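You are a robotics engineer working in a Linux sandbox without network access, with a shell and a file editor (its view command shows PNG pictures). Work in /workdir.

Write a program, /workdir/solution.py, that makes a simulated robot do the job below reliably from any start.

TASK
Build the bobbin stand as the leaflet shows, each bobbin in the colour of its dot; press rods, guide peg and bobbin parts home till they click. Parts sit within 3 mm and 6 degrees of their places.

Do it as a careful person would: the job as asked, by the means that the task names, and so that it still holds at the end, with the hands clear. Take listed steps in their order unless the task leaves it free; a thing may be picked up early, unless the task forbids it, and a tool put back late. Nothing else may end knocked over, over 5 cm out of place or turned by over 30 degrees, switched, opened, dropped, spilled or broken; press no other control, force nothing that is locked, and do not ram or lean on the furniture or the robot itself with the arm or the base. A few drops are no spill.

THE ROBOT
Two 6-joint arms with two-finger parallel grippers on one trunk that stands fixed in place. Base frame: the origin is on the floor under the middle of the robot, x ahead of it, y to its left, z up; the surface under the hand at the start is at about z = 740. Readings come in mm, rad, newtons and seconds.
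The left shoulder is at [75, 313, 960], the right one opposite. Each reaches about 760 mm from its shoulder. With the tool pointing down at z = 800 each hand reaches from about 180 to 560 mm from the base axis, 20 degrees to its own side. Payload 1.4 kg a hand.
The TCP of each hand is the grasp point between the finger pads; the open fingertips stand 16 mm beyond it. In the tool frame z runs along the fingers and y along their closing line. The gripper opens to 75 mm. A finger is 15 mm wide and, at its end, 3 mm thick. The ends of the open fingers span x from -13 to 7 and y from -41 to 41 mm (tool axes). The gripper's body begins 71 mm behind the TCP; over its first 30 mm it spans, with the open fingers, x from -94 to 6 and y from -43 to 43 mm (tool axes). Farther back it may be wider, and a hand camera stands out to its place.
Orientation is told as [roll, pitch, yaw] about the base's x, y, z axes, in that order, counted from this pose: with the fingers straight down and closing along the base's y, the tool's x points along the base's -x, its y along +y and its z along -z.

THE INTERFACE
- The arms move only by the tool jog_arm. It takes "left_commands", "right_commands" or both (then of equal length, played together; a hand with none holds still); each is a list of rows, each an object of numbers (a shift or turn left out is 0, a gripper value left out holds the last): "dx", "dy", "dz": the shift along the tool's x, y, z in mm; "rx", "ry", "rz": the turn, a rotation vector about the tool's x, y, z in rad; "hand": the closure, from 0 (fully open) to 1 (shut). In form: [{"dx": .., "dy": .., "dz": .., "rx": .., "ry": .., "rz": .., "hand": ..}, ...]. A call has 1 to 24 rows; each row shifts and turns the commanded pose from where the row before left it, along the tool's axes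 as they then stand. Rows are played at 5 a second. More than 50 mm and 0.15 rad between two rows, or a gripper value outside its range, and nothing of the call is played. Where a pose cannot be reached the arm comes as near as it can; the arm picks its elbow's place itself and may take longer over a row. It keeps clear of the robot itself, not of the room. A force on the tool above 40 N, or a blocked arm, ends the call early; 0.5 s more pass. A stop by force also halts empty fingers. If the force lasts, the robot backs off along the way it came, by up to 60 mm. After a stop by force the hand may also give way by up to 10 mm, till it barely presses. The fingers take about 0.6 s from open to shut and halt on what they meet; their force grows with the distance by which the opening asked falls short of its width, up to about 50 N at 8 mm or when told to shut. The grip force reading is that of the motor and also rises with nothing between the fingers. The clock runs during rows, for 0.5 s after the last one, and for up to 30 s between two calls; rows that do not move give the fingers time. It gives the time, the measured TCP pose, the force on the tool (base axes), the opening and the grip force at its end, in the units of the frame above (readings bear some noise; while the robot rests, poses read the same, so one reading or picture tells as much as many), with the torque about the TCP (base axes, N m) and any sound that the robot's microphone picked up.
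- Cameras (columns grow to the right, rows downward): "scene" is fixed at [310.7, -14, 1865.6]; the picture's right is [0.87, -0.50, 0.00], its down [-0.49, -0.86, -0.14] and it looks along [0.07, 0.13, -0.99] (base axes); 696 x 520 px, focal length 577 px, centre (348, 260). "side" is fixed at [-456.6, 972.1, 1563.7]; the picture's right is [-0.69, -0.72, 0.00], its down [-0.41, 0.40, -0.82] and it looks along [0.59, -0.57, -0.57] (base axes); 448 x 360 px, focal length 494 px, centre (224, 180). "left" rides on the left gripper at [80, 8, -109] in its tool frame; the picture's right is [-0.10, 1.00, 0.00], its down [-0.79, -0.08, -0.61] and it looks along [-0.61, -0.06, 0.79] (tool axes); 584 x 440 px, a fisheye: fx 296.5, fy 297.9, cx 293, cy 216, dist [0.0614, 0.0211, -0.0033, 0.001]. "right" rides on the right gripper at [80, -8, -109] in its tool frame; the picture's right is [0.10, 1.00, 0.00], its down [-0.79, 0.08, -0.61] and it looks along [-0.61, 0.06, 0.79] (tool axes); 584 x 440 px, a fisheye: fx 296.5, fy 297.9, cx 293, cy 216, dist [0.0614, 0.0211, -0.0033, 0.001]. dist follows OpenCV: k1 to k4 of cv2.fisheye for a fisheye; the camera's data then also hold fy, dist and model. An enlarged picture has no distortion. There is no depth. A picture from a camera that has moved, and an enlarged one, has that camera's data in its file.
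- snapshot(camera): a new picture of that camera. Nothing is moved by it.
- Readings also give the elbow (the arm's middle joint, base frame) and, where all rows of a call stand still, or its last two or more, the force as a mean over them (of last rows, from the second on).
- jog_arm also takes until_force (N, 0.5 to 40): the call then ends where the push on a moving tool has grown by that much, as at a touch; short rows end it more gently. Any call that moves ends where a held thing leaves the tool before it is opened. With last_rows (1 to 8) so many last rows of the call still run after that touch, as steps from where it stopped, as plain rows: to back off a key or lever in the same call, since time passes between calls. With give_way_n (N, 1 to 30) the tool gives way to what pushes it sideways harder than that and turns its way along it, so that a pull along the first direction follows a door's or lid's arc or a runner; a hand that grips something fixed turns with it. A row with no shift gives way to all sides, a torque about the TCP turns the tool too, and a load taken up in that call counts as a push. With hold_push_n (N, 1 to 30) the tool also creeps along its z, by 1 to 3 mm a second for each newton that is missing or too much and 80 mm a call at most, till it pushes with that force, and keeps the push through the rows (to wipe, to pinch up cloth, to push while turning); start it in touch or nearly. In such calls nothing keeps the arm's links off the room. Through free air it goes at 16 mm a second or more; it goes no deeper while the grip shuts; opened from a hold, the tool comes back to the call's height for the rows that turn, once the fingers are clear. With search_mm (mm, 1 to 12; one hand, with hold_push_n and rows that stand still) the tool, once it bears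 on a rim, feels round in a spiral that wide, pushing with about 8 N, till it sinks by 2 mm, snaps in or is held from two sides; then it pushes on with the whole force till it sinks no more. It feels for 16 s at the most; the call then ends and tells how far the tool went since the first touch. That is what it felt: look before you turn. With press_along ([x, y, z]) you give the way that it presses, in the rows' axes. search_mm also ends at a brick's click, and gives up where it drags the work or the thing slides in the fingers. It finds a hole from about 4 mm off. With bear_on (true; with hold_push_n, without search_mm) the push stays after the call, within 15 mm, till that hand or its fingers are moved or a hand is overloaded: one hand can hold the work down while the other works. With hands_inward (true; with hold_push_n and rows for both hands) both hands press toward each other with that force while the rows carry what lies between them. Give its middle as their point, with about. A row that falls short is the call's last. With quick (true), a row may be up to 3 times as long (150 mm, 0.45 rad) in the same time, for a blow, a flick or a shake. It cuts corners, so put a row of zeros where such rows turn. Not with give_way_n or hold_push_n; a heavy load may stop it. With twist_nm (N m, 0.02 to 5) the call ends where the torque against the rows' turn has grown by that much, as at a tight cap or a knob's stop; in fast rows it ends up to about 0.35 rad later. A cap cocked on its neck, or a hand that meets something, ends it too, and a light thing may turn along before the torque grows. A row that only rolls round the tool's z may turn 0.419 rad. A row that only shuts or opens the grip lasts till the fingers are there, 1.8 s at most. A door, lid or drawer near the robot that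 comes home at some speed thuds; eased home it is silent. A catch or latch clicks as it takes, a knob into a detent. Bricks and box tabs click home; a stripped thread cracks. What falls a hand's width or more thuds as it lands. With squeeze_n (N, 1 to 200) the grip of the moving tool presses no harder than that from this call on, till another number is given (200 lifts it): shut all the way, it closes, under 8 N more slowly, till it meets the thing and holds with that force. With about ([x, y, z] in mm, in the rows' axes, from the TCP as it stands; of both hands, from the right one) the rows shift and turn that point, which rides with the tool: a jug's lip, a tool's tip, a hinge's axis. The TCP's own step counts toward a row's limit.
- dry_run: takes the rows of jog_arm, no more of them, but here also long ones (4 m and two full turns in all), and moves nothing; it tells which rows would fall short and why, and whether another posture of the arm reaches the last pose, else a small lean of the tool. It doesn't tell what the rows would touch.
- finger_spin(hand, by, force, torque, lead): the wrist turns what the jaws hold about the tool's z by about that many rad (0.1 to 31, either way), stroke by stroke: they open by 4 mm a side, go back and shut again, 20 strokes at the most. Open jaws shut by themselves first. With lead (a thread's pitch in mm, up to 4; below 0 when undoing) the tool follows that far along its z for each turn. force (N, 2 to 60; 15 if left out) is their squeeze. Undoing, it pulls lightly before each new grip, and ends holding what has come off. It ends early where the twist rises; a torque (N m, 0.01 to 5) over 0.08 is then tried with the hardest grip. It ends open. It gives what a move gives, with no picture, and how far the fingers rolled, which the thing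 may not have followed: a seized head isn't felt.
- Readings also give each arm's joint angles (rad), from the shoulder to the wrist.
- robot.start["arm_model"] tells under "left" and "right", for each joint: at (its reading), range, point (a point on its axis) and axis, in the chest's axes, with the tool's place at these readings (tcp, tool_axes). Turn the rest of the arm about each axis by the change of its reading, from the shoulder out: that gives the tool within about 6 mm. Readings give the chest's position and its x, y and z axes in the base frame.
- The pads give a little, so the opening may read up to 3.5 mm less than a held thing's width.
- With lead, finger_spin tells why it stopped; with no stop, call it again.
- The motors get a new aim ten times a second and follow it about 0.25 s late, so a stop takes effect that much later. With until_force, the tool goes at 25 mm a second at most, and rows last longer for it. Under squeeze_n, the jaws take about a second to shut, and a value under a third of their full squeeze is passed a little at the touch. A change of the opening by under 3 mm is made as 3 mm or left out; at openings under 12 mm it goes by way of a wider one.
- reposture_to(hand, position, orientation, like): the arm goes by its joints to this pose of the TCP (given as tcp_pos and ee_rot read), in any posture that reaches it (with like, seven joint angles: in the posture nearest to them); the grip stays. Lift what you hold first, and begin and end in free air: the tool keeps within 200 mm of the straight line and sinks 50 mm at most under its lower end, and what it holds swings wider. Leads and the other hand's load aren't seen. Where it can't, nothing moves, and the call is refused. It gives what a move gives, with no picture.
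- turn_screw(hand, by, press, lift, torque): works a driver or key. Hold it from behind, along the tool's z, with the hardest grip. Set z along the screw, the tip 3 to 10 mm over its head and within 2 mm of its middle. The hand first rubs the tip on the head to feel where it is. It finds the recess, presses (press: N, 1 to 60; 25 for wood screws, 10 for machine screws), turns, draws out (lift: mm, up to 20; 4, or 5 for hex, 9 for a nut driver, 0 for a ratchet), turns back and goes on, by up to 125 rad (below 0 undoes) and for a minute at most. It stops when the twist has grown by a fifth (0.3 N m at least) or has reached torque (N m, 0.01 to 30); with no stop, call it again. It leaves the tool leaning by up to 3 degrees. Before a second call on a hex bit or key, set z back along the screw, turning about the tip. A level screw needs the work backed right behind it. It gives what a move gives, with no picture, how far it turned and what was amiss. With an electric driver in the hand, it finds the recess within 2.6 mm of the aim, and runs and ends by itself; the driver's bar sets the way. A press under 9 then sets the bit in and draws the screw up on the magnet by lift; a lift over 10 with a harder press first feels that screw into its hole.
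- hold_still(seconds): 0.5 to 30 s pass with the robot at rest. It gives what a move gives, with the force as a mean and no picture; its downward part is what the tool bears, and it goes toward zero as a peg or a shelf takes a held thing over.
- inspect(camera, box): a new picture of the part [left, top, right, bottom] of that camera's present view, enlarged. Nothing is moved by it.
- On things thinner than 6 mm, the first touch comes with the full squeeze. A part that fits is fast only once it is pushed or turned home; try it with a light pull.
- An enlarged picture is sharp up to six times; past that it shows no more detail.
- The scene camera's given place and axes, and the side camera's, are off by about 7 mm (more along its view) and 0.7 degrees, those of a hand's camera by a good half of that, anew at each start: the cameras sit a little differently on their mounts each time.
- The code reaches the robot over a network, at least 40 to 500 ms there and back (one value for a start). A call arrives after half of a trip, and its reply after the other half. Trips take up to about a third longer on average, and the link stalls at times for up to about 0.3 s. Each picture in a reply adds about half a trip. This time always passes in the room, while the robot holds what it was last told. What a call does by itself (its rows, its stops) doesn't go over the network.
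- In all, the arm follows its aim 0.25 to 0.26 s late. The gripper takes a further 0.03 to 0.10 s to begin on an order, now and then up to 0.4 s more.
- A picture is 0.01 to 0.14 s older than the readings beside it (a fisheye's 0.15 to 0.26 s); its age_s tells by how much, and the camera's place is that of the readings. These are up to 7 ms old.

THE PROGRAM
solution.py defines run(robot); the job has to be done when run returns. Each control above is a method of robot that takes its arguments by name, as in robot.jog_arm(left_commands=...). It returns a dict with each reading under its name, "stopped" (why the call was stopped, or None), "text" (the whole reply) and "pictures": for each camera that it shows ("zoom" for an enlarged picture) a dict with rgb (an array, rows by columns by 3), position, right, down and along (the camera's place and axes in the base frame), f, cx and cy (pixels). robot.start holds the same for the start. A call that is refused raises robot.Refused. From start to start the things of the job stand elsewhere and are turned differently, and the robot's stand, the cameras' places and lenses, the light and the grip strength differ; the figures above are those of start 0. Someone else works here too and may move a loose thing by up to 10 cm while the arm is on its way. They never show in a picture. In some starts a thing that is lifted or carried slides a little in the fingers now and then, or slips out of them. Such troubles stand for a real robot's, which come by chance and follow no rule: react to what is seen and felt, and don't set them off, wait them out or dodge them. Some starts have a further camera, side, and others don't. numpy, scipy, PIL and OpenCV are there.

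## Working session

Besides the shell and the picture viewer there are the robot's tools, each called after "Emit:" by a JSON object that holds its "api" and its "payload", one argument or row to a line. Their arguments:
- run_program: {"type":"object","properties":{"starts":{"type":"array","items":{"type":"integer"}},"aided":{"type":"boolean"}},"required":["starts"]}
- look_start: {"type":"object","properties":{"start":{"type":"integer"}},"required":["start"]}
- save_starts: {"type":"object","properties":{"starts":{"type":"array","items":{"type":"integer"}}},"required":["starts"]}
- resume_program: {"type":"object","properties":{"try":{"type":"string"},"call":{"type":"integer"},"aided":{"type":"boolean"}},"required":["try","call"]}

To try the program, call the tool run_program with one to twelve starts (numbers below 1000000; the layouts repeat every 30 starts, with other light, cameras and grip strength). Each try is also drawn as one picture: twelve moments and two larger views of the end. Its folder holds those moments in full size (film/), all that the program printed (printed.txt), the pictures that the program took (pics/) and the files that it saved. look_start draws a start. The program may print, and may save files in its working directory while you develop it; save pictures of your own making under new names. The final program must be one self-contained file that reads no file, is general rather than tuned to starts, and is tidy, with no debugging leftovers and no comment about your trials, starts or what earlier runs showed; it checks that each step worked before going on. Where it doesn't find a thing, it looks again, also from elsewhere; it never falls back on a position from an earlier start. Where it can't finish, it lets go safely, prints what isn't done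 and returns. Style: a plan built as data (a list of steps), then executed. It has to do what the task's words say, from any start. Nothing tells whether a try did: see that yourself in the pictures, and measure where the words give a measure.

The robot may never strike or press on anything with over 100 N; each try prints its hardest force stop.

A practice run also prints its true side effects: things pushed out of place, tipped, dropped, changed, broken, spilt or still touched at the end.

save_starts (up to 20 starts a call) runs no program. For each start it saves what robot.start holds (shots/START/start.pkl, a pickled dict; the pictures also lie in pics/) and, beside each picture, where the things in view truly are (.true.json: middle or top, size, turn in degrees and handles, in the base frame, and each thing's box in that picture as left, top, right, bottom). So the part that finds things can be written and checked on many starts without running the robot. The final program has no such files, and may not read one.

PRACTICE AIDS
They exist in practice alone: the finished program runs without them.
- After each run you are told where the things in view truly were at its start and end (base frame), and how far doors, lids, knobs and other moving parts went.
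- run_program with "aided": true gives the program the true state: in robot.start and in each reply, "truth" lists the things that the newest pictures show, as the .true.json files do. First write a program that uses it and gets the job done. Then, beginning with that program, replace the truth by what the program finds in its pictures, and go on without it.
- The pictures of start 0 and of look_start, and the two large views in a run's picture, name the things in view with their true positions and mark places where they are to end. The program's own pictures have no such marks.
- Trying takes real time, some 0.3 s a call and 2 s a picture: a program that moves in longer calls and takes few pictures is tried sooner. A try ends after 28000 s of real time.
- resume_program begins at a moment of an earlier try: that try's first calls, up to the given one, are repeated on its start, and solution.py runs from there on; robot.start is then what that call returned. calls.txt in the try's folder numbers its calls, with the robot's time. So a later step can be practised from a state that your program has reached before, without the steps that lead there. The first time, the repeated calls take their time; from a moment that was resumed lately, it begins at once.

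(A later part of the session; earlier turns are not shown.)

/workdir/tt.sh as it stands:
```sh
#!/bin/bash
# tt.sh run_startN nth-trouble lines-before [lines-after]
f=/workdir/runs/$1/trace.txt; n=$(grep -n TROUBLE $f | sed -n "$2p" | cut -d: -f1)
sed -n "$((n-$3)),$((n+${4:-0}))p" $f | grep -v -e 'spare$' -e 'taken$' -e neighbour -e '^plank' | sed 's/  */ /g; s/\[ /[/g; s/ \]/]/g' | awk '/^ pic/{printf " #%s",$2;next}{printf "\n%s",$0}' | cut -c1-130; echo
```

Emit:
{"api": "run_program", "payload": {
  "starts": [159,169,181,182,183,185,186,188,190,193,197,198]
}}

```text
start 159: the program ran to its end; ended at 1324 s after 898 calls; force stops 0; side effects: none; picture: runs/049_start159/film.png
truly, at the start (base frame, mm): bobbin stand plank middle [423.0, -10.0, 755.0], turned -3.0 degrees; orange bobbin whorl middle [253.0, 467.0, 760.0], turned 85.0 degrees; teal bobbin whorl middle [420.0, 311.0, 760.0], turned 4.0 degrees; purple bobbin whorl middle [355.0, 409.0, 760.0], turned 122.0 degrees; beech top rail middle [404.0, -280.0, 756.0], turned -86.0 degrees; white guide peg middle [321.0, -188.0, 755.0], turned -62.0 degrees; steel bobbin rod middle [493.0, -193.0, 820.0], turned -86.0 degrees; orange bobbin core middle [235.0, -264.0, 763.0], turned 5.0 degrees; orange bobbin end middle [266.0, 293.0, 761.0], turned 88.0 degrees; steel bobbin rod middle [497.0, -243.0, 820.0], turned -86.0 degrees; teal bobbin core middle [279.0, -378.0, 763.0], turned -22.0 degrees; teal bobbin end middle [522.0, 410.0, 761.0], turned -115.0 degrees; steel bobbin rod middle [501.0, -293.0, 820.0], turned -86.0 degrees; purple bobbin core middle [313.0, -239.0, 762.0], turned -177.0 degrees; purple bobbin end middle [233.0, 373.0, 761.0], turned 82.0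 degrees; bobbin core tray middle [379.0, -282.0, 755.0], turned -86.0 degrees
truly, at the end (base frame, mm): bobbin stand plank middle [422.0, -11.0, 755.0], turned -3.0 degrees; orange bobbin whorl middle [334.0, 10.0, 784.0], turned 141.0 degrees; teal bobbin whorl middle [422.0, 5.0, 784.0], turned -89.0 degrees; purple bobbin whorl middle [510.0, 1.0, 784.0], turned -3.0 degrees; beech top rail middle [422.0, 5.0, 898.0], turned 177.0 degrees; white guide peg middle [463.0, -53.0, 787.0], turned -155.0 degrees; steel bobbin rod middle [510.0, 0.0, 826.0], turned -52.0 degrees; orange bobbin core middle [334.0, 10.0, 823.0], turned -87.0 degrees; orange bobbin end middle [334.0, 10.0, 863.0], turned 99.0 degrees; steel bobbin rod middle [422.0, 5.0, 826.0], turned -54.0 degrees; teal bobbin core middle [422.0, 5.0, 823.0], turned 139.0 degrees; teal bobbin end middle [422.0, 5.0, 863.0], turned -136.0 degrees; steel bobbin rod middle [335.0, 10.0, 826.0], turned -33.0 degrees; purple bobbin core middle [510.0, 1.0, 823.0], turned -139.0 degrees; purple bobbin end middle [510.0, 1.0, 863.0], turned -44.0 degrees; bobbin core tray middle [379.0, -282.0, 755.0], turned -86.0 degrees
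seated guide peg True 279
seated rod True 337
seated rod True 411
seated rod True 464
seated purple whorl False 531
seated teal whorl False 597
seated orange whorl False 676
Trying again: a move was stopped: stopped in row 7 (right hand): the arm was blocked; the commanded pose is now the measured one.
seated teal core True 867
seated orange core True 963
seated purple end True 1065
seated teal end True 1157
seated orange end True 1252
seated rail False 1313
The bobbin stand is built.

start 169: the program ran to its end; ended at 2162 s after 1218 calls; force stops 0; side effects: none; picture: runs/049_start169/film.png
truly, at the start (base frame, mm): bobbin stand plank middle [530.0, 104.0, 755.0], turned -73.0 degrees; orange bobbin whorl middle [324.0, 495.0, 760.0], turned 99.0 degrees; teal bobbin whorl middle [585.0, 360.0, 760.0], turned 35.0 degrees; purple bobbin whorl middle [469.0, 517.0, 760.0], turned -133.0 degrees; beech top rail middle [525.0, -245.0, 756.0], turned -106.0 degrees; white guide peg middle [368.0, -276.0, 755.0], turned 76.0 degrees; steel bobbin rod middle [638.0, -194.0, 820.0], turned -106.0 degrees; orange bobbin core middle [379.0, -149.0, 763.0], turned -14.0 degrees; orange bobbin end middle [341.0, 346.0, 761.0], turned 154.0 degrees; steel bobbin rod middle [625.0, -242.0, 820.0], turned -106.0 degrees; teal bobbin core middle [445.0, -286.0, 763.0], turned -28.0 degrees; teal bobbin end middle [579.0, 513.0, 761.0], turned -20.0 degrees; steel bobbin rod middle [611.0, -290.0, 820.0], turned -106.0 degrees; purple bobbin core middle [482.0, -133.0, 763.0], turned 41.0 degrees; purple bobbin end middle [464.0, 377.0, 762.0], turned -92.0 degrees; bobbin end tray middle [466.0, 437.0, 748.0], turned -92.0 degrees
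truly, at the end (base frame, mm): bobbin stand plank middle [530.0, 103.0, 755.0], turned -73.0 degrees; orange bobbin whorl middle [519.0, 193.0, 784.0], turned -101.0 degrees; teal bobbin whorl middle [545.0, 108.0, 784.0], turned -6.0 degrees; purple bobbin whorl middle [570.0, 24.0, 784.0], turned 166.0 degrees; beech top rail middle [544.0, 108.0, 898.0], turned -73.0 degrees; white guide peg middle [505.0, 50.0, 787.0], turned -110.0 degrees; steel bobbin rod middle [519.0, 192.0, 826.0], turned -83.0 degrees; orange bobbin core middle [519.0, 193.0, 823.0], turned -17.0 degrees; orange bobbin end middle [519.0, 193.0, 863.0], turned 159.0 degrees; steel bobbin rod middle [545.0, 108.0, 826.0], turned -45.0 degrees; teal bobbin core middle [545.0, 108.0, 823.0], turned -101.0 degrees; teal bobbin end middle [545.0, 108.0, 863.0], turned -16.0 degrees; steel bobbin rod middle [571.0, 24.0, 826.0], turned -69.0 degrees; purple bobbin core middle [570.0, 24.0, 823.0], turned -57.0 degrees; purple bobbin end middle [570.0, 24.0, 863.0], turned -143.0 degrees; bobbin end tray middle [466.0, 437.0, 748.0], turned -92.0 degrees
Trying again: the grip on the guide peg is 0 mm wide.
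Trying again: the grip on the guide peg is 0 mm wide.
Trying again: the grip on the guide peg is 0 mm wide.
Trying again: the grip on the guide peg is 0 mm wide.
seated guide peg True 606
seated rod True 676
seated rod True 762
seated rod True 844
seated purple whorl False 926
seated teal whorl False 1008
Trying again: a move was stopped: stopped in row 7 (left hand): the held thing left the tool; the commanded pose is now the measured one.
Trying again: the left arm fell short.
seated orange whorl False 1176
Trying again: a move was stopped: stopped in row 10 (left hand): the held thing left the tool; the commanded pose is now the measured one.
seated orange core True 1408
seated teal core True 1518
seated purple core True 1628
seated purple end True 1753
seated teal end True 1910
seated orange end True 2034
seated rail False 2148
The bobbin stand is built.

start 181: the program ran to its end; ended at 1489 s after 958 calls; force stops 0; side effects: none; picture: runs/049_start181/film.png
truly, at the start (base frame, mm): bobbin stand plank middle [396.0, 42.0, 755.0], turned -10.0 degrees; orange bobbin whorl middle [259.0, 385.0, 760.0], turned 134.0 degrees; teal bobbin whorl middle [469.0, 257.0, 760.0], turned -60.0 degrees; purple bobbin whorl middle [392.0, 418.0, 760.0], turned 74.0 degrees; beech top rail middle [423.0, -306.0, 756.0], turned -82.0 degrees; white guide peg middle [456.0, -302.0, 755.0], turned 153.0 degrees; steel bobbin rod middle [506.0, -213.0, 820.0], turned -82.0 degrees; orange bobbin core middle [277.0, -320.0, 763.0], turned 5.0 degrees; orange bobbin end middle [537.0, 468.0, 761.0], turned 154.0 degrees; steel bobbin rod middle [513.0, -263.0, 820.0], turned -82.0 degrees; teal bobbin core middle [368.0, -266.0, 763.0],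 turned 106.0 degrees; teal bobbin end middle [502.0, 378.0, 761.0], turned -83.0 degrees; steel bobbin rod middle [520.0, -312.0, 820.0], turned -82.0 degrees; purple bobbin core middle [260.0, -239.0, 762.0], turned 23.0 degrees; purple bobbin end middle [379.0, 282.0, 761.0], turned -173.0 degrees; bobbin core tray middle [398.0, -309.0, 755.0], turned -82.0 degrees
truly, at the end (base frame, mm): bobbin stand plank middle [396.0, 41.0, 755.0], turned -9.0 degrees; orange bobbin whorl middle [311.0, 71.0, 784.0], turned 172.0 degrees; teal bobbin whorl middle [398.0, 57.0, 784.0], turned -41.0 degrees; purple bobbin whorl middle [485.0, 43.0, 784.0], turned 27.0 degrees; beech top rail middle [399.0, 56.0, 898.0], turned -9.0 degrees; white guide peg middle [432.0, -6.0, 787.0], turned -145.0 degrees; steel bobbin rod middle [485.0, 43.0, 826.0], turned -59.0 degrees; orange bobbin core middle [311.0, 71.0, 823.0], turned 180.0 degrees; orange bobbin end middle [311.0, 71.0, 863.0], turned 85.0 degrees; steel bobbin rod middle [398.0, 57.0, 826.0], turned -29.0 degrees; teal bobbin core middle [398.0, 57.0, 823.0], turned -87.0 degrees; teal bobbin end middle [398.0, 57.0, 863.0], turned -92.0 degrees; steel bobbin rod middle [311.0, 71.0, 826.0], turned -8.0 degrees; purple bobbin core middle [485.0, 43.0, 823.0], turned 162.0 degrees; purple bobbin end middle [485.0, 43.0, 863.0], turned 160.0 degrees; bobbin end tray middle [399.0, 340.0, 748.0], turned -83.0 degrees
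seated guide peg True 284
seated rod True 343
seated rod True 420
seated rod True 504
seated purple whorl False 577
seated teal whorl False 656
seated orange whorl False 740
seated purple core True 838
seated teal core True 978
seated orange core True 1066
seated purple end True 1212
seated teal end True 1298
seated orange end True 1403
seated rail False 1476
The bobbin stand is built.

start 182: the program ran to its end; ended at 2636 s after 1317 calls; force stops 0; side effects: none; picture: runs/049_start182/film.png
truly, at the start (base frame, mm): bobbin stand plank middle [440.0, 106.0, 755.0], turned 113.0 degrees; orange bobbin whorl middle [258.0, 510.0, 760.0], turned -171.0 degrees; teal bobbin whorl middle [496.0, 384.0, 760.0], turned -89.0 degrees; purple bobbin whorl middle [408.0, 543.0, 760.0], turned -91.0 degrees; beech top rail middle [397.0, -233.0, 756.0], turned 86.0 degrees; white guide peg middle [423.0, -88.0, 761.0], turned -111.0 degrees; steel bobbin rod middle [509.0, -136.0, 820.0], turned -91.0 degrees; orange bobbin core middle [313.0, -162.0, 763.0], turned -31.0 degrees; orange bobbin end middle [259.0, 353.0, 761.0], turned -67.0 degrees; steel bobbin rod middle [508.0, -186.0, 820.0], turned -91.0 degrees; teal bobbin core middle [263.0, -258.0, 763.0], turned -121.0 degrees; teal bobbin end middle [407.0, 450.0, 761.0], turned -32.0 degrees; steel bobbin rod middle [507.0, -236.0, 820.0], turned -91.0 degrees; purple bobbin core middle [270.0, -130.0, 763.0], turned 5.0 degrees; purple bobbin end middle [406.0, 344.0, 761.0], turned -78.0 degrees; bobbin end tray middle [390.0, 442.0, 748.0], turned -89.0 degrees
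truly, at the end (base frame, mm): bobbin stand plank middle [439.0, 106.0, 755.0], turned 112.0 degrees; orange bobbin whorl middle [458.0, 18.0, 784.0], turned 48.0 degrees; teal bobbin whorl middle [424.0, 100.0, 784.0], turned 47.0 degrees; purple bobbin whorl middle [391.0, 182.0, 784.0], turned -179.0 degrees; beech top rail middle [425.0, 100.0, 898.0], turned 113.0 degrees; white guide peg middle [460.0, 162.0, 787.0], turned 41.0 degrees; steel bobbin rod middle [391.0, 182.0, 826.0], turned -33.0 degrees; orange bobbin core middle [458.0, 18.0, 823.0], turned 80.0 degrees; orange bobbin end middle [458.0, 18.0, 863.0], turned 166.0 degrees; steel bobbin rod middle [425.0, 100.0, 826.0], turned -41.0 degrees; teal bobbin core middle [424.0, 100.0, 823.0], turned -84.0 degrees; teal bobbin end middle [424.0, 100.0, 863.0], turned -81.0 degrees; steel bobbin rod middle [458.0, 19.0, 826.0], turned 136.0 degrees; purple bobbin core middle [391.0, 182.0, 823.0], turned -179.0 degrees; purple bobbin end middle [391.0, 182.0, 863.0], turned -93.0 degrees; bobbin core tray middle [383.0, -218.0, 755.0], turned -94.0 degrees
Trying again: the guide peg is not where it was.
Trying again: the grip on the guide peg is 0 mm wide.
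seated guide peg True 492
seated rod True 576
seated rod True 648
Trying again: the rod is not over its place.
Trying again: the rod is not over its place.
Trying again: the rod is not over its place.
seated rod True 965
seated orange whorl False 1052
seated teal whorl False 1153
seated purple whorl False 1250
Trying again: the orange core is not where it was.
Trying again: something is in the way of the right hand.
Trying again: something is in the way of the right hand.
seated purple core True 1658
Trying again: something is in the way of the right hand.
Trying again: the teal core is not where it was.
seated teal core True 2012
seated orange core True 2143
seated orange end True 2273
seated teal end True 2428
seated purple end True 2537
seated rail False 2621
The bobbin stand is built.

start 183: the program ran to its end; ended at 1508 s after 1044 calls; force stops 0; side effects: none; picture: runs/049_start183/film.png
truly, at the start (base frame, mm): bobbin stand plank middle [463.0, -22.0, 755.0], turned 120.0 degrees; orange bobbin whorl middle [239.0, 359.0, 760.0], turned 159.0 degrees; teal bobbin whorl middle [449.0, 239.0, 760.0], turned -10.0 degrees; purple bobbin whorl middle [388.0, 432.0, 760.0], turned -159.0 degrees; beech top rail middle [417.0, -362.0, 756.0], turned -89.0 degrees; white guide peg middle [238.0, -467.0, 758.0], turned -27.0 degrees; steel bobbin rod middle [510.0, -280.0, 820.0], turned -89.0 degrees; orange bobbin core middle [462.0, -448.0, 763.0], turned -135.0 degrees; orange bobbin end middle [290.0, 262.0, 761.0], turned 80.0 degrees; steel bobbin rod middle [511.0, -330.0, 820.0], turned -89.0 degrees; teal bobbin core middle [303.0, -369.0, 763.0], turned 54.0 degrees; teal bobbin end middle [466.0, 358.0, 761.0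], turned -14.0 degrees; steel bobbin rod middle [512.0, -380.0, 820.0], turned -89.0 degrees; purple bobbin core middle [324.0, -321.0, 763.0], turned -78.0 degrees; purple bobbin end middle [373.0, 272.0, 762.0], turned -99.0 degrees; bobbin end tray middle [382.0, 332.0, 748.0], turned -99.0 degrees
truly, at the end (base frame, mm): bobbin stand plank middle [462.0, -23.0, 755.0], turned 121.0 degrees; orange bobbin whorl middle [492.0, -107.0, 784.0], turned 104.0 degrees; teal bobbin whorl middle [447.0, -31.0, 784.0], turned -23.0 degrees; purple bobbin whorl middle [403.0, 44.0, 784.0], turned 85.0 degrees; beech top rail middle [447.0, -31.0, 898.0], turned -60.0 degrees; white guide peg middle [474.0, 35.0, 787.0], turned 133.0 degrees; steel bobbin rod middle [403.0, 45.0, 826.0], turned -40.0 degrees; orange bobbin core middle [492.0, -107.0, 823.0], turned -155.0 degrees; orange bobbin end middle [492.0, -107.0, 863.0], turned 30.0 degrees; steel bobbin rod middle [493.0, -107.0, 826.0], turned -60.0 degrees; teal bobbin core middle [447.0, -31.0, 823.0], turned -157.0 degrees; teal bobbin end middle [447.0, -31.0, 863.0], turned -63.0 degrees; steel bobbin rod middle [448.0, -31.0, 826.0], turned -49.0 degrees; purple bobbin core middle [403.0, 44.0, 823.0], turned 177.0 degrees; purple bobbin end middle [403.0, 44.0, 863.0], turned -98.0 degrees; bobbin end tray middle [382.0, 332.0, 748.0], turned -99.0 degrees
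seated guide peg True 247
seated rod True 324
seated rod True 371
seated rod True 451
Trying again: the orange whorl is not where it was.
seated orange whorl False 586
seated teal whorl False 660
seated purple whorl False 737
seated purple core True 863
seated orange core True 978
seated teal core True 1105
seated orange end True 1210
seated teal end True 1355
seated purple end True 1429
seated rail False 1495
The bobbin stand is built.

start 185: the program ran to its end; ended at 1633 s after 1087 calls; force stops 0; side effects: none; picture: runs/049_start185/film.png
truly, at the start (base frame, mm): bobbin stand plank middle [457.0, 60.0, 755.0], turned 7.0 degrees; orange bobbin whorl middle [331.0, 514.0, 760.0], turned 82.0 degrees; teal bobbin whorl middle [544.0, 357.0, 760.0], turned -92.0 degrees; purple bobbin whorl middle [430.0, 508.0, 760.0], turned 83.0 degrees; beech top rail middle [443.0, -217.0, 756.0], turned -124.0 degrees; white guide peg middle [644.0, -178.0, 749.0], turned 177.0 degrees; steel bobbin rod middle [547.0, -131.0, 820.0], turned -90.0 degrees; orange bobbin core middle [329.0, -124.0, 763.0], turned -96.0 degrees; orange bobbin end middle [316.0, 310.0, 761.0], turned 94.0 degrees; steel bobbin rod middle [547.0, -181.0, 820.0], turned -90.0 degrees; teal bobbin core middle [272.0, -316.0, 781.0], turned 25.0 degrees; teal bobbin end middle [403.0, 421.0, 761.0], turned 145.0 degrees; steel bobbin rod middle [546.0, -231.0, 820.0], turned -90.0 degrees; purple bobbin core middle [295.0, -234.0, 763.0], turned -59.0 degrees; purple bobbin end middle [414.0, 305.0, 761.0], turned -47.0 degrees; bobbin core tray middle [427.0, -210.0, 755.0], turned -90.0 degrees
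truly, at the end (base frame, mm): bobbin stand plank middle [455.0, 60.0, 755.0], turned 8.0 degrees; orange bobbin whorl middle [366.0, 64.0, 784.0], turned -166.0 degrees; teal bobbin whorl middle [453.0, 76.0, 784.0], turned 171.0 degrees; purple bobbin whorl middle [540.0, 88.0, 784.0], turned 10.0 degrees; beech top rail middle [453.0, 76.0, 898.0], turned -173.0 degrees; white guide peg middle [504.0, 26.0, 787.0], turned 130.0 degrees; steel bobbin rod middle [540.0, 88.0, 826.0], turned -83.0 degrees; orange bobbin core middle [366.0, 64.0, 823.0], turned -31.0 degrees; orange bobbin end middle [366.0, 64.0, 863.0], turned 61.0 degrees; steel bobbin rod middle [453.0, 76.0, 826.0], turned -71.0 degrees; teal bobbin core middle [453.0, 76.0, 823.0], turned 65.0 degrees; teal bobbin end middle [453.0, 76.0, 863.0], turned 150.0 degrees; steel bobbin rod middle [366.0, 64.0, 826.0], turned -43.0 degrees; purple bobbin core middle [540.0, 88.0, 823.0], turned 144.0 degrees; purple bobbin end middle [540.0, 88.0, 863.0], turned -41.0 degrees; bobbin core tray middle [426.0, -209.0, 755.0], turned -90.0 degrees
seated guide peg True 336
seated rod True 419
seated rod True 494
seated rod True 573
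seated purple whorl False 639
seated teal whorl False 718
seated orange whorl False 800
seated purple core True 933
Trying again: something is in the way of the left hand.
Trying again: something is in the way of the left hand.
seated teal core True 1195
seated orange core True 1273
seated purple end True 1370
seated teal end True 1464
seated orange end True 1555
seated rail False 1620
The bobbin stand is built.

start 186: the program ran to its end; ended at 2601 s after 1523 calls; force stops 0; side effects: none; picture: runs/049_start186/film.png
truly, at the start (base frame, mm): bobbin stand plank middle [455.0, 113.0, 755.0], turned -125.0 degrees; orange bobbin whorl middle [247.0, 462.0, 760.0], turned 49.0 degrees; teal bobbin whorl middle [491.0, 360.0, 760.0], turned 166.0 degrees; purple bobbin whorl middle [386.0, 512.0, 760.0], turned 34.0 degrees; beech top rail middle [413.0, -222.0, 756.0], turned -89.0 degrees; white guide peg middle [489.0, -264.0, 755.0], turned 172.0 degrees; steel bobbin rod middle [510.0, -140.0, 820.0], turned -84.0 degrees; orange bobbin core middle [351.0, -218.0, 763.0], turned -139.0 degrees; orange bobbin end middle [276.0, 348.0, 761.0], turned -9.0 degrees; steel bobbin rod middle [515.0, -190.0, 820.0], turned -84.0 degrees; teal bobbin core middle [294.0, -309.0, 763.0], turned 67.0 degrees; teal bobbin end middle [488.0, 515.0, 761.0], turned 137.0 degrees; steel bobbin rod middle [521.0, -239.0, 820.0], turned -84.0 degrees; purple bobbin core middle [268.0, -223.0, 763.0], turned 14.0 degrees; purple bobbin end middle [396.0, 374.0, 762.0], turned -87.0 degrees; bobbin core tray middle [400.0, -233.0, 755.0], turned -84.0 degrees
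truly, at the end (base frame, mm): 
Trying again: the guide peg is not to be seen in the fingers.
Trying again: the guide peg does not go in.
Trying again: the guide peg is not to be seen in the fingers.
Trying again: something is in the way of the left hand.
Trying again: the guide peg is not to be seen in the fingers.
Trying again: the guide peg is not to be seen in the fingers.
Trying again: the guide peg is not to be seen in the fingers.
Trying again: a move was stopped: stopped in row 8 (right hand): the arm was blocked; the commanded pose is now the measured one.
seated rod True 1042
Trying again: the rod is not over its place.
Trying again: the rod is not over its place.
Trying again: the rod is not over its place.
Trying again: something is in the way of the left hand.
Trying again: something is in the way of the left hand.
Trying again: something is in the way of the left hand.
Trying again: something is in the way of the left hand.
Trying again: something is in the way of the left hand.
Trying again: something is in the way of the left hand.
seated rod True 1603
seated rod True 1680
Trying again: something is in the way of the left hand.
Trying again: something is in the way of the left hand.
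Trying again: something is in the way of the left hand.
Trying again: the grip on the orange whorl is 0 mm wide.
Trying again: something is in the way of the left hand.
Trying again: the purple whorl is not where it was.
Trying again: something is in the way of the left hand.
Trying again: something is in the way of the left hand.
Trying again: something is in the way of the left hand.
Trying again: something is in the way of the left hand.
Trying again: something is in the way of the left hand.
Trying again: something is in the way of the left hand.
Trying again: something is in the way of the left hand.
Trying again: the grip on the orange whorl is 0 mm wide.
Giving up: too many attempts have failed.
Not done: the orange whorl is not fitted.
Not done: the teal whorl is not fitted.
Not done: the purple whorl is not fitted.
Not done: the orange core is not fitted.
Not done: the teal core is not fitted.
Not done: the purple core is not fitted.
Not done: the orange end is not fitted.
Not done: the teal end is not fitted.
Not done: the purple end is not fitted.
Not done: the rail is not fitted.

start 188: the program ran to its end; ended at 1319 s after 779 calls; force stops 0; side effects: none; picture: runs/049_start188/film.png
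truly, at the start (base frame, mm): bobbin stand plank middle [403.0, 78.0, 755.0], turned -50.0 degrees; orange bobbin whorl middle [264.0, 465.0, 760.0], turned 131.0 degrees; teal bobbin whorl middle [521.0, 316.0, 760.0], turned -111.0 degrees; purple bobbin whorl middle [375.0, 432.0, 760.0], turned -83.0 degrees; beech top rail middle [435.0, -255.0, 756.0], turned -63.0 degrees; white guide peg middle [270.0, -367.0, 755.0], turned 17.0 degrees; steel bobbin rod middle [500.0, -170.0, 820.0], turned -84.0 degrees; orange bobbin core middle [258.0, -284.0, 763.0], turned -151.0 degrees; orange bobbin end middle [302.0, 335.0, 761.0], turned 15.0 degrees; steel bobbin rod middle [505.0, -220.0, 820.0], turned -84.0 degrees; teal bobbin core middle [333.0, -273.0, 763.0], turned -44.0 degrees; teal bobbin end middle [355.0, 528.0, 756.0], turned 160.0 degrees; steel bobbin rod middle [510.0, -270.0, 820.0], turned -84.0 degrees; purple bobbin core middle [234.0, -220.0, 781.0], turned 112.0 degrees; purple bobbin end middle [419.0, 335.0, 761.0], turned 122.0 degrees; bobbin core tray middle [389.0, -263.0, 755.0], turned -84.0 degrees
truly, at the end (base frame, mm): bobbin stand plank middle [402.0, 77.0, 755.0], turned -50.0 degrees; orange bobbin whorl middle [264.0, 465.0, 760.0], turned 131.0 degrees; teal bobbin whorl middle [521.0, 316.0, 760.0], turned -111.0 degrees; purple bobbin whorl middle [383.0, 446.0, 760.0], turned -109.0 degrees; beech top rail middle [435.0, -255.0, 756.0], turned -63.0 degrees; white guide peg middle [400.0, 17.0, 787.0], turned -121.0 degrees; steel bobbin rod middle [358.0, 154.0, 826.0], turned -21.0 degrees; orange bobbin core middle [258.0, -284.0, 763.0], turned -151.0 degrees; orange bobbin end middle [302.0, 335.0, 761.0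], turned 15.0 degrees; steel bobbin rod middle [471.0, 20.0, 826.0], turned -51.0 degrees; teal bobbin core middle [333.0, -273.0, 763.0], turned -44.0 degrees; teal bobbin end middle [355.0, 528.0, 756.0], turned 160.0 degrees; steel bobbin rod middle [414.0, 87.0, 826.0], turned -41.0 degrees; purple bobbin core middle [234.0, -220.0, 781.0], turned 112.0 degrees; purple bobbin end middle [419.0, 335.0, 761.0], turned 122.0 degrees; bobbin core tray middle [388.0, -263.0, 755.0], turned -84.0 degrees
seated guide peg True 278
seated rod True 370
seated rod True 432
seated rod True 488
Trying again: the grip on the purple whorl is 0 mm wide.
Trying again: the grip on the purple whorl is 0 mm wide.
Trying again: the grip on the purple whorl is 0 mm wide.
Trying again: the grip on the purple whorl is 0 mm wide.
Trying again: the grip on the purple whorl is 0 mm wide.
Trying again: the grip on the purple whorl is 0 mm wide.
Trying again: the grip on the purple whorl is 0 mm wide.
Trying again: the grip on the purple whorl is 0 mm wide.
Trying again: the grip on the purple whorl is 0 mm wide.
Trying again: the grip on the purple whorl is 0 mm wide.
Trying again: the grip on the purple whorl is 0 mm wide.
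Trying again: the grip on the purple whorl is 0 mm wide.
Trying again: the grip on the purple whorl is 0 mm wide.
Trying again: the grip on the purple whorl is 0 mm wide.
Giving up: too many attempts have failed.
Not done: the orange whorl is not fitted.
Not done: the teal whorl is not fitted.
Not done: the purple whorl is not fitted.
Not done: the orange core is not fitted.
Not done: the teal core is not fitted.
Not done: the purple core is not fitted.
Not done: the orange end is not fitted.
Not done: the teal end is not fitted.
Not done: the purple end is not fitted.
Not done: the rail is not fitted.

start 190: the program ran to its end; ended at 1438 s after 908 calls; force stops 0; side effects: none; picture: runs/049_start190/film.png
truly, at the start (base frame, mm): bobbin stand plank middle [392.0, 65.0, 755.0], turned -22.0 degrees; orange bobbin whorl middle [272.0, 415.0, 760.0], turned -55.0 degrees; teal bobbin whorl middle [491.0, 297.0, 760.0], turned 101.0 degrees; purple bobbin whorl middle [414.0, 405.0, 760.0], turned -22.0 degrees; beech top rail middle [418.0, -263.0, 756.0], turned -93.0 degrees; white guide peg middle [565.0, -438.0, 749.0], turned 90.0 degrees; steel bobbin rod middle [518.0, -189.0, 820.0], turned -93.0 degrees; orange bobbin core middle [295.0, -260.0, 763.0], turned -33.0 degrees; orange bobbin end middle [247.0, 273.0, 761.0], turned 77.0 degrees; steel bobbin rod middle [515.0, -238.0, 820.0], turned -93.0 degrees; teal bobbin core middle [236.0, -347.0, 781.0], turned -45.0 degrees; teal bobbin end middle [544.0, 413.0, 761.0], turned 98.0 degrees; steel bobbin rod middle [512.0, -288.0, 820.0], turned -93.0 degrees; purple bobbin core middle [341.0, -171.0, 763.0], turned -90.0 degrees; purple bobbin end middle [398.0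, 290.0, 762.0], turned -90.0 degrees; bobbin end tray middle [397.0, 350.0, 748.0], turned -90.0 degrees
truly, at the end (base frame, mm): bobbin stand plank middle [392.0, 65.0, 755.0], turned -21.0 degrees; orange bobbin whorl middle [316.0, 113.0, 784.0], turned -7.0 degrees; teal bobbin whorl middle [397.0, 80.0, 784.0], turned 84.0 degrees; purple bobbin whorl middle [480.0, 48.0, 784.0], turned -135.0 degrees; beech top rail middle [397.0, 81.0, 898.0], turned -21.0 degrees; white guide peg middle [418.0, 12.0, 787.0], turned 54.0 degrees; steel bobbin rod middle [479.0, 48.0, 826.0], turned -82.0 degrees; orange bobbin core middle [316.0, 113.0, 823.0], turned -77.0 degrees; orange bobbin end middle [316.0, 113.0, 863.0], turned 8.0 degrees; steel bobbin rod middle [316.0, 112.0, 826.0], turned -32.0 degrees; teal bobbin core middle [397.0, 80.0, 823.0], turned -43.0 degrees; teal bobbin end middle [397.0, 80.0, 863.0], turned 40.0 degrees; steel bobbin rod middle [397.0, 80.0, 826.0], turned -52.0 degrees; purple bobbin core middle [480.0, 48.0, 823.0], turned -36.0 degrees; purple bobbin end middle [480.0, 48.0, 863.0], turned -121.0 degrees; bobbin end tray middle [397.0, 350.0, 748.0], turned -90.0 degrees
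seated guide peg True 304
seated rod True 391
seated rod True 468
seated rod True 530
seated purple whorl False 609
seated teal whorl False 681
seated orange whorl False 773
seated purple core True 882
seated teal core True 976
seated orange core True 1083
seated purple end True 1182
seated teal end True 1275
seated orange end True 1359
seated rail False 1427
The bobbin stand is built.

start 193: the program ran to its end; ended at 1872 s after 1011 calls; force stops 0; side effects: none; picture: runs/049_start193/film.png
truly, at the start (base frame, mm): bobbin stand plank middle [446.0, 77.0, 755.0], turned -178.0 degrees; orange bobbin whorl middle [319.0, 470.0, 760.0], turned -66.0 degrees; teal bobbin whorl middle [521.0, 342.0, 760.0], turned 38.0 degrees; purple bobbin whorl middle [421.0, 513.0, 760.0], turned 158.0 degrees; beech top rail middle [463.0, -243.0, 756.0], turned 124.0 degrees; white guide peg middle [586.0, -233.0, 760.0], turned -128.0 degrees; steel bobbin rod middle [538.0, -134.0, 820.0], turned -85.0 degrees; orange bobbin core middle [309.0, -186.0, 762.0], turned 50.0 degrees; orange bobbin end middle [302.0, 352.0, 761.0], turned -78.0 degrees; steel bobbin rod middle [543.0, -183.0, 820.0], turned -85.0 degrees; teal bobbin core middle [315.0, -142.0, 762.0], turned -142.0 degrees; teal bobbin end middle [610.0, 443.0, 761.0], turned -59.0 degrees; steel bobbin rod middle [547.0, -233.0, 820.0], turned -85.0 degrees; purple bobbin core middle [372.0, -127.0, 763.0], turned -92.0 degrees; purple bobbin end middle [428.0, 378.0, 761.0], turned 26.0 degrees; bobbin core tray middle [426.0, -224.0, 755.0], turned -85.0 degrees
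truly, at the end (base frame, mm): bobbin stand plank middle [445.0, 77.0, 755.0], turned -178.0 degrees; orange bobbin whorl middle [534.0, 65.0, 784.0], turned -109.0 degrees; teal bobbin whorl middle [445.0, 62.0, 784.0], turned -4.0 degrees; purple bobbin whorl middle [358.0, 58.0, 784.0], turned 63.0 degrees; beech top rail middle [446.0, 62.0, 898.0], turned -178.0 degrees; white guide peg middle [400.0, 115.0, 787.0], turned 82.0 degrees; steel bobbin rod middle [446.0, 61.0, 826.0], turned -86.0 degrees; orange bobbin core middle [534.0, 65.0, 823.0], turned -180.0 degrees; orange bobbin end middle [534.0, 65.0, 863.0], turned -179.0 degrees; steel bobbin rod middle [358.0, 58.0, 826.0], turned -48.0 degrees; teal bobbin core middle [445.0, 62.0, 823.0], turned -40.0 degrees; teal bobbin end middle [445.0, 62.0, 863.0], turned -46.0 degrees; steel bobbin rod middle [534.0, 65.0, 826.0], turned -51.0 degrees; purple bobbin core middle [358.0, 58.0, 823.0], turned -102.0 degrees; purple bobbin end middle [358.0, 58.0, 863.0], turned -17.0 degrees; bobbin core tray middle [425.0, -224.0, 755.0], turned -85.0 degrees
seated guide peg True 403
seated rod True 481
seated rod True 573
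seated rod True 656
seated orange whorl False 739
seated teal whorl False 841
seated purple whorl False 926
seated orange core True 1043
seated teal core True 1205
seated purple core True 1322
seated orange end True 1480
seated teal end True 1638
seated purple end True 1775
seated rail False 1857
The bobbin stand is built.

start 197: the program ran to its end; ended at 1743 s after 952 calls; force stops 0; side effects: none; picture: runs/049_start197/film.png
truly, at the start (base frame, mm): bobbin stand plank middle [488.0, -75.0, 755.0], turned 50.0 degrees; orange bobbin whorl middle [339.0, 347.0, 760.0], turned 133.0 degrees; teal bobbin whorl middle [544.0, 225.0, 760.0], turned -85.0 degrees; purple bobbin whorl middle [451.0, 358.0, 760.0], turned -37.0 degrees; beech top rail middle [467.0, -403.0, 756.0], turned -87.0 degrees; white guide peg middle [359.0, -323.0, 755.0], turned -130.0 degrees; steel bobbin rod middle [557.0, -318.0, 820.0], turned -87.0 degrees; orange bobbin core middle [517.0, -405.0, 762.0], turned 49.0 degrees; orange bobbin end middle [298.0, 219.0, 761.0], turned -175.0 degrees; steel bobbin rod middle [560.0, -368.0, 820.0], turned -87.0 degrees; teal bobbin core middle [386.0, -506.0, 763.0], turned 82.0 degrees; teal bobbin end middle [612.0, 370.0, 756.0], turned 36.0 degrees; steel bobbin rod middle [563.0, -417.0, 820.0], turned -87.0 degrees; purple bobbin core middle [292.0, -330.0, 763.0], turned 12.0 degrees; purple bobbin end middle [453.0, 177.0, 761.0], turned -92.0 degrees; bobbin end tray middle [435.0, 277.0, 748.0], turned -85.0 degrees
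truly, at the end (base frame, mm): bobbin stand plank middle [488.0, -75.0, 755.0], turned 51.0 degrees; orange bobbin whorl middle [419.0, -133.0, 784.0], turned 94.0 degrees; teal bobbin whorl middle [476.0, -65.0, 784.0], turned -114.0 degrees; purple bobbin whorl middle [531.0, 3.0, 784.0], turned -97.0 degrees; beech top rail middle [475.0, -65.0, 898.0], turned 51.0 degrees; white guide peg middle [547.0, -66.0, 787.0], turned -99.0 degrees; steel bobbin rod middle [531.0, 3.0, 826.0], turned -69.0 degrees; orange bobbin core middle [419.0, -133.0, 823.0], turned 139.0 degrees; orange bobbin end middle [419.0, -133.0, 863.0], turned 134.0 degrees; steel bobbin rod middle [475.0, -65.0, 826.0], turned -50.0 degrees; teal bobbin core middle [476.0, -65.0, 823.0], turned -179.0 degrees; teal bobbin end middle [476.0, -65.0, 863.0], turned -5.0 degrees; steel bobbin rod middle [420.0, -133.0, 826.0], turned -50.0 degrees; purple bobbin core middle [531.0, 3.0, 823.0], turned 175.0 degrees; purple bobbin end middle [531.0, 3.0, 863.0], turned -98.0 degrees; bobbin end tray middle [435.0, 277.0, 748.0], turned -85.0 degrees
Trying again: the guide peg is not where it was.
seated guide peg True 345
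seated rod True 422
seated rod True 507
seated rod True 585
seated orange whorl False 674
seated purple whorl False 758
seated teal whorl False 846
seated purple core True 960
seated teal core True 1069
seated orange core True 1236
seated orange end True 1367
seated purple end True 1498
seated teal end True 1641
seated rail False 1730
The bobbin stand is built.

start 198: the program ran to its end; ended at 1764 s after 1068 calls; force stops 0; side effects: none; picture: runs/049_start198/film.png
truly, at the start (base frame, mm): bobbin stand plank middle [314.0, -2.0, 755.0], turned -67.0 degrees; orange bobbin whorl middle [265.0, 328.0, 760.0], turned 7.0 degrees; teal bobbin whorl middle [450.0, 310.0, 760.0], turned -115.0 degrees; purple bobbin whorl middle [342.0, 373.0, 760.0], turned -87.0 degrees; beech top rail middle [345.0, -342.0, 756.0], turned -86.0 degrees; white guide peg middle [306.0, -346.0, 755.0], turned 2.0 degrees; steel bobbin rod middle [434.0, -255.0, 820.0], turned -86.0 degrees; orange bobbin core middle [380.0, -346.0, 762.0], turned 168.0 degrees; orange bobbin end middle [258.0, 223.0, 761.0], turned 57.0 degrees; steel bobbin rod middle [438.0, -305.0, 820.0], turned -86.0 degrees; teal bobbin core middle [183.0, -377.0, 763.0], turned -8.0 degrees; teal bobbin end middle [438.0, 418.0, 761.0], turned 55.0 degrees; steel bobbin rod middle [442.0, -354.0, 820.0], turned -86.0 degrees; purple bobbin core middle [420.0, -439.0, 763.0], turned 82.0 degrees; purple bobbin end middle [347.0, 268.0, 762.0], turned -87.0 degrees; bobbin core tray middle [320.0, -343.0, 755.0], turned -86.0 degrees
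truly, at the end (base frame, mm): bobbin stand plank middle [313.0, -4.0, 755.0], turned -66.0 degrees; orange bobbin whorl middle [292.0, 83.0, 784.0], turned 69.0 degrees; teal bobbin whorl middle [328.0, 2.0, 784.0], turned 60.0 degrees; purple bobbin whorl middle [362.0, -78.0, 784.0], turned 19.0 degrees; beech top rail middle [328.0, 3.0, 898.0], turned 113.0 degrees; white guide peg middle [294.0, -60.0, 787.0], turned 34.0 degrees; steel bobbin rod middle [292.0, 83.0, 826.0], turned -10.0 degrees; orange bobbin core middle [292.0, 83.0, 823.0], turned 114.0 degrees; orange bobbin end middle [292.0, 83.0, 863.0], turned 109.0 degrees; steel bobbin rod middle [328.0, 2.0, 826.0], turned -8.0 degrees; teal bobbin core middle [328.0, 2.0, 823.0], turned -119.0 degrees; teal bobbin end middle [328.0, 2.0, 863.0], turned -25.0 degrees; steel bobbin rod middle [363.0, -78.0, 826.0], turned -37.0 degrees; purple bobbin core middle [362.0, -78.0, 823.0], turned -116.0 degrees; purple bobbin end middle [362.0, -78.0, 863.0], turned -115.0 degrees; bobbin core tray middle [320.0, -343.0, 755.0], turned -86.0 degrees
seated guide peg True 310
seated rod True 400
seated rod True 483
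seated rod True 556
seated purple whorl False 648
seated teal whorl False 725
seated orange whorl False 786
seated orange core True 939
Trying again: there is no room to press the teal core.
seated teal core True 1184
Trying again: the rail is not where it was.
seated purple core True 1366
seated purple end True 1469
seated teal end True 1601
seated orange end True 1682
seated rail False 1751
The bobbin stand is built.
```

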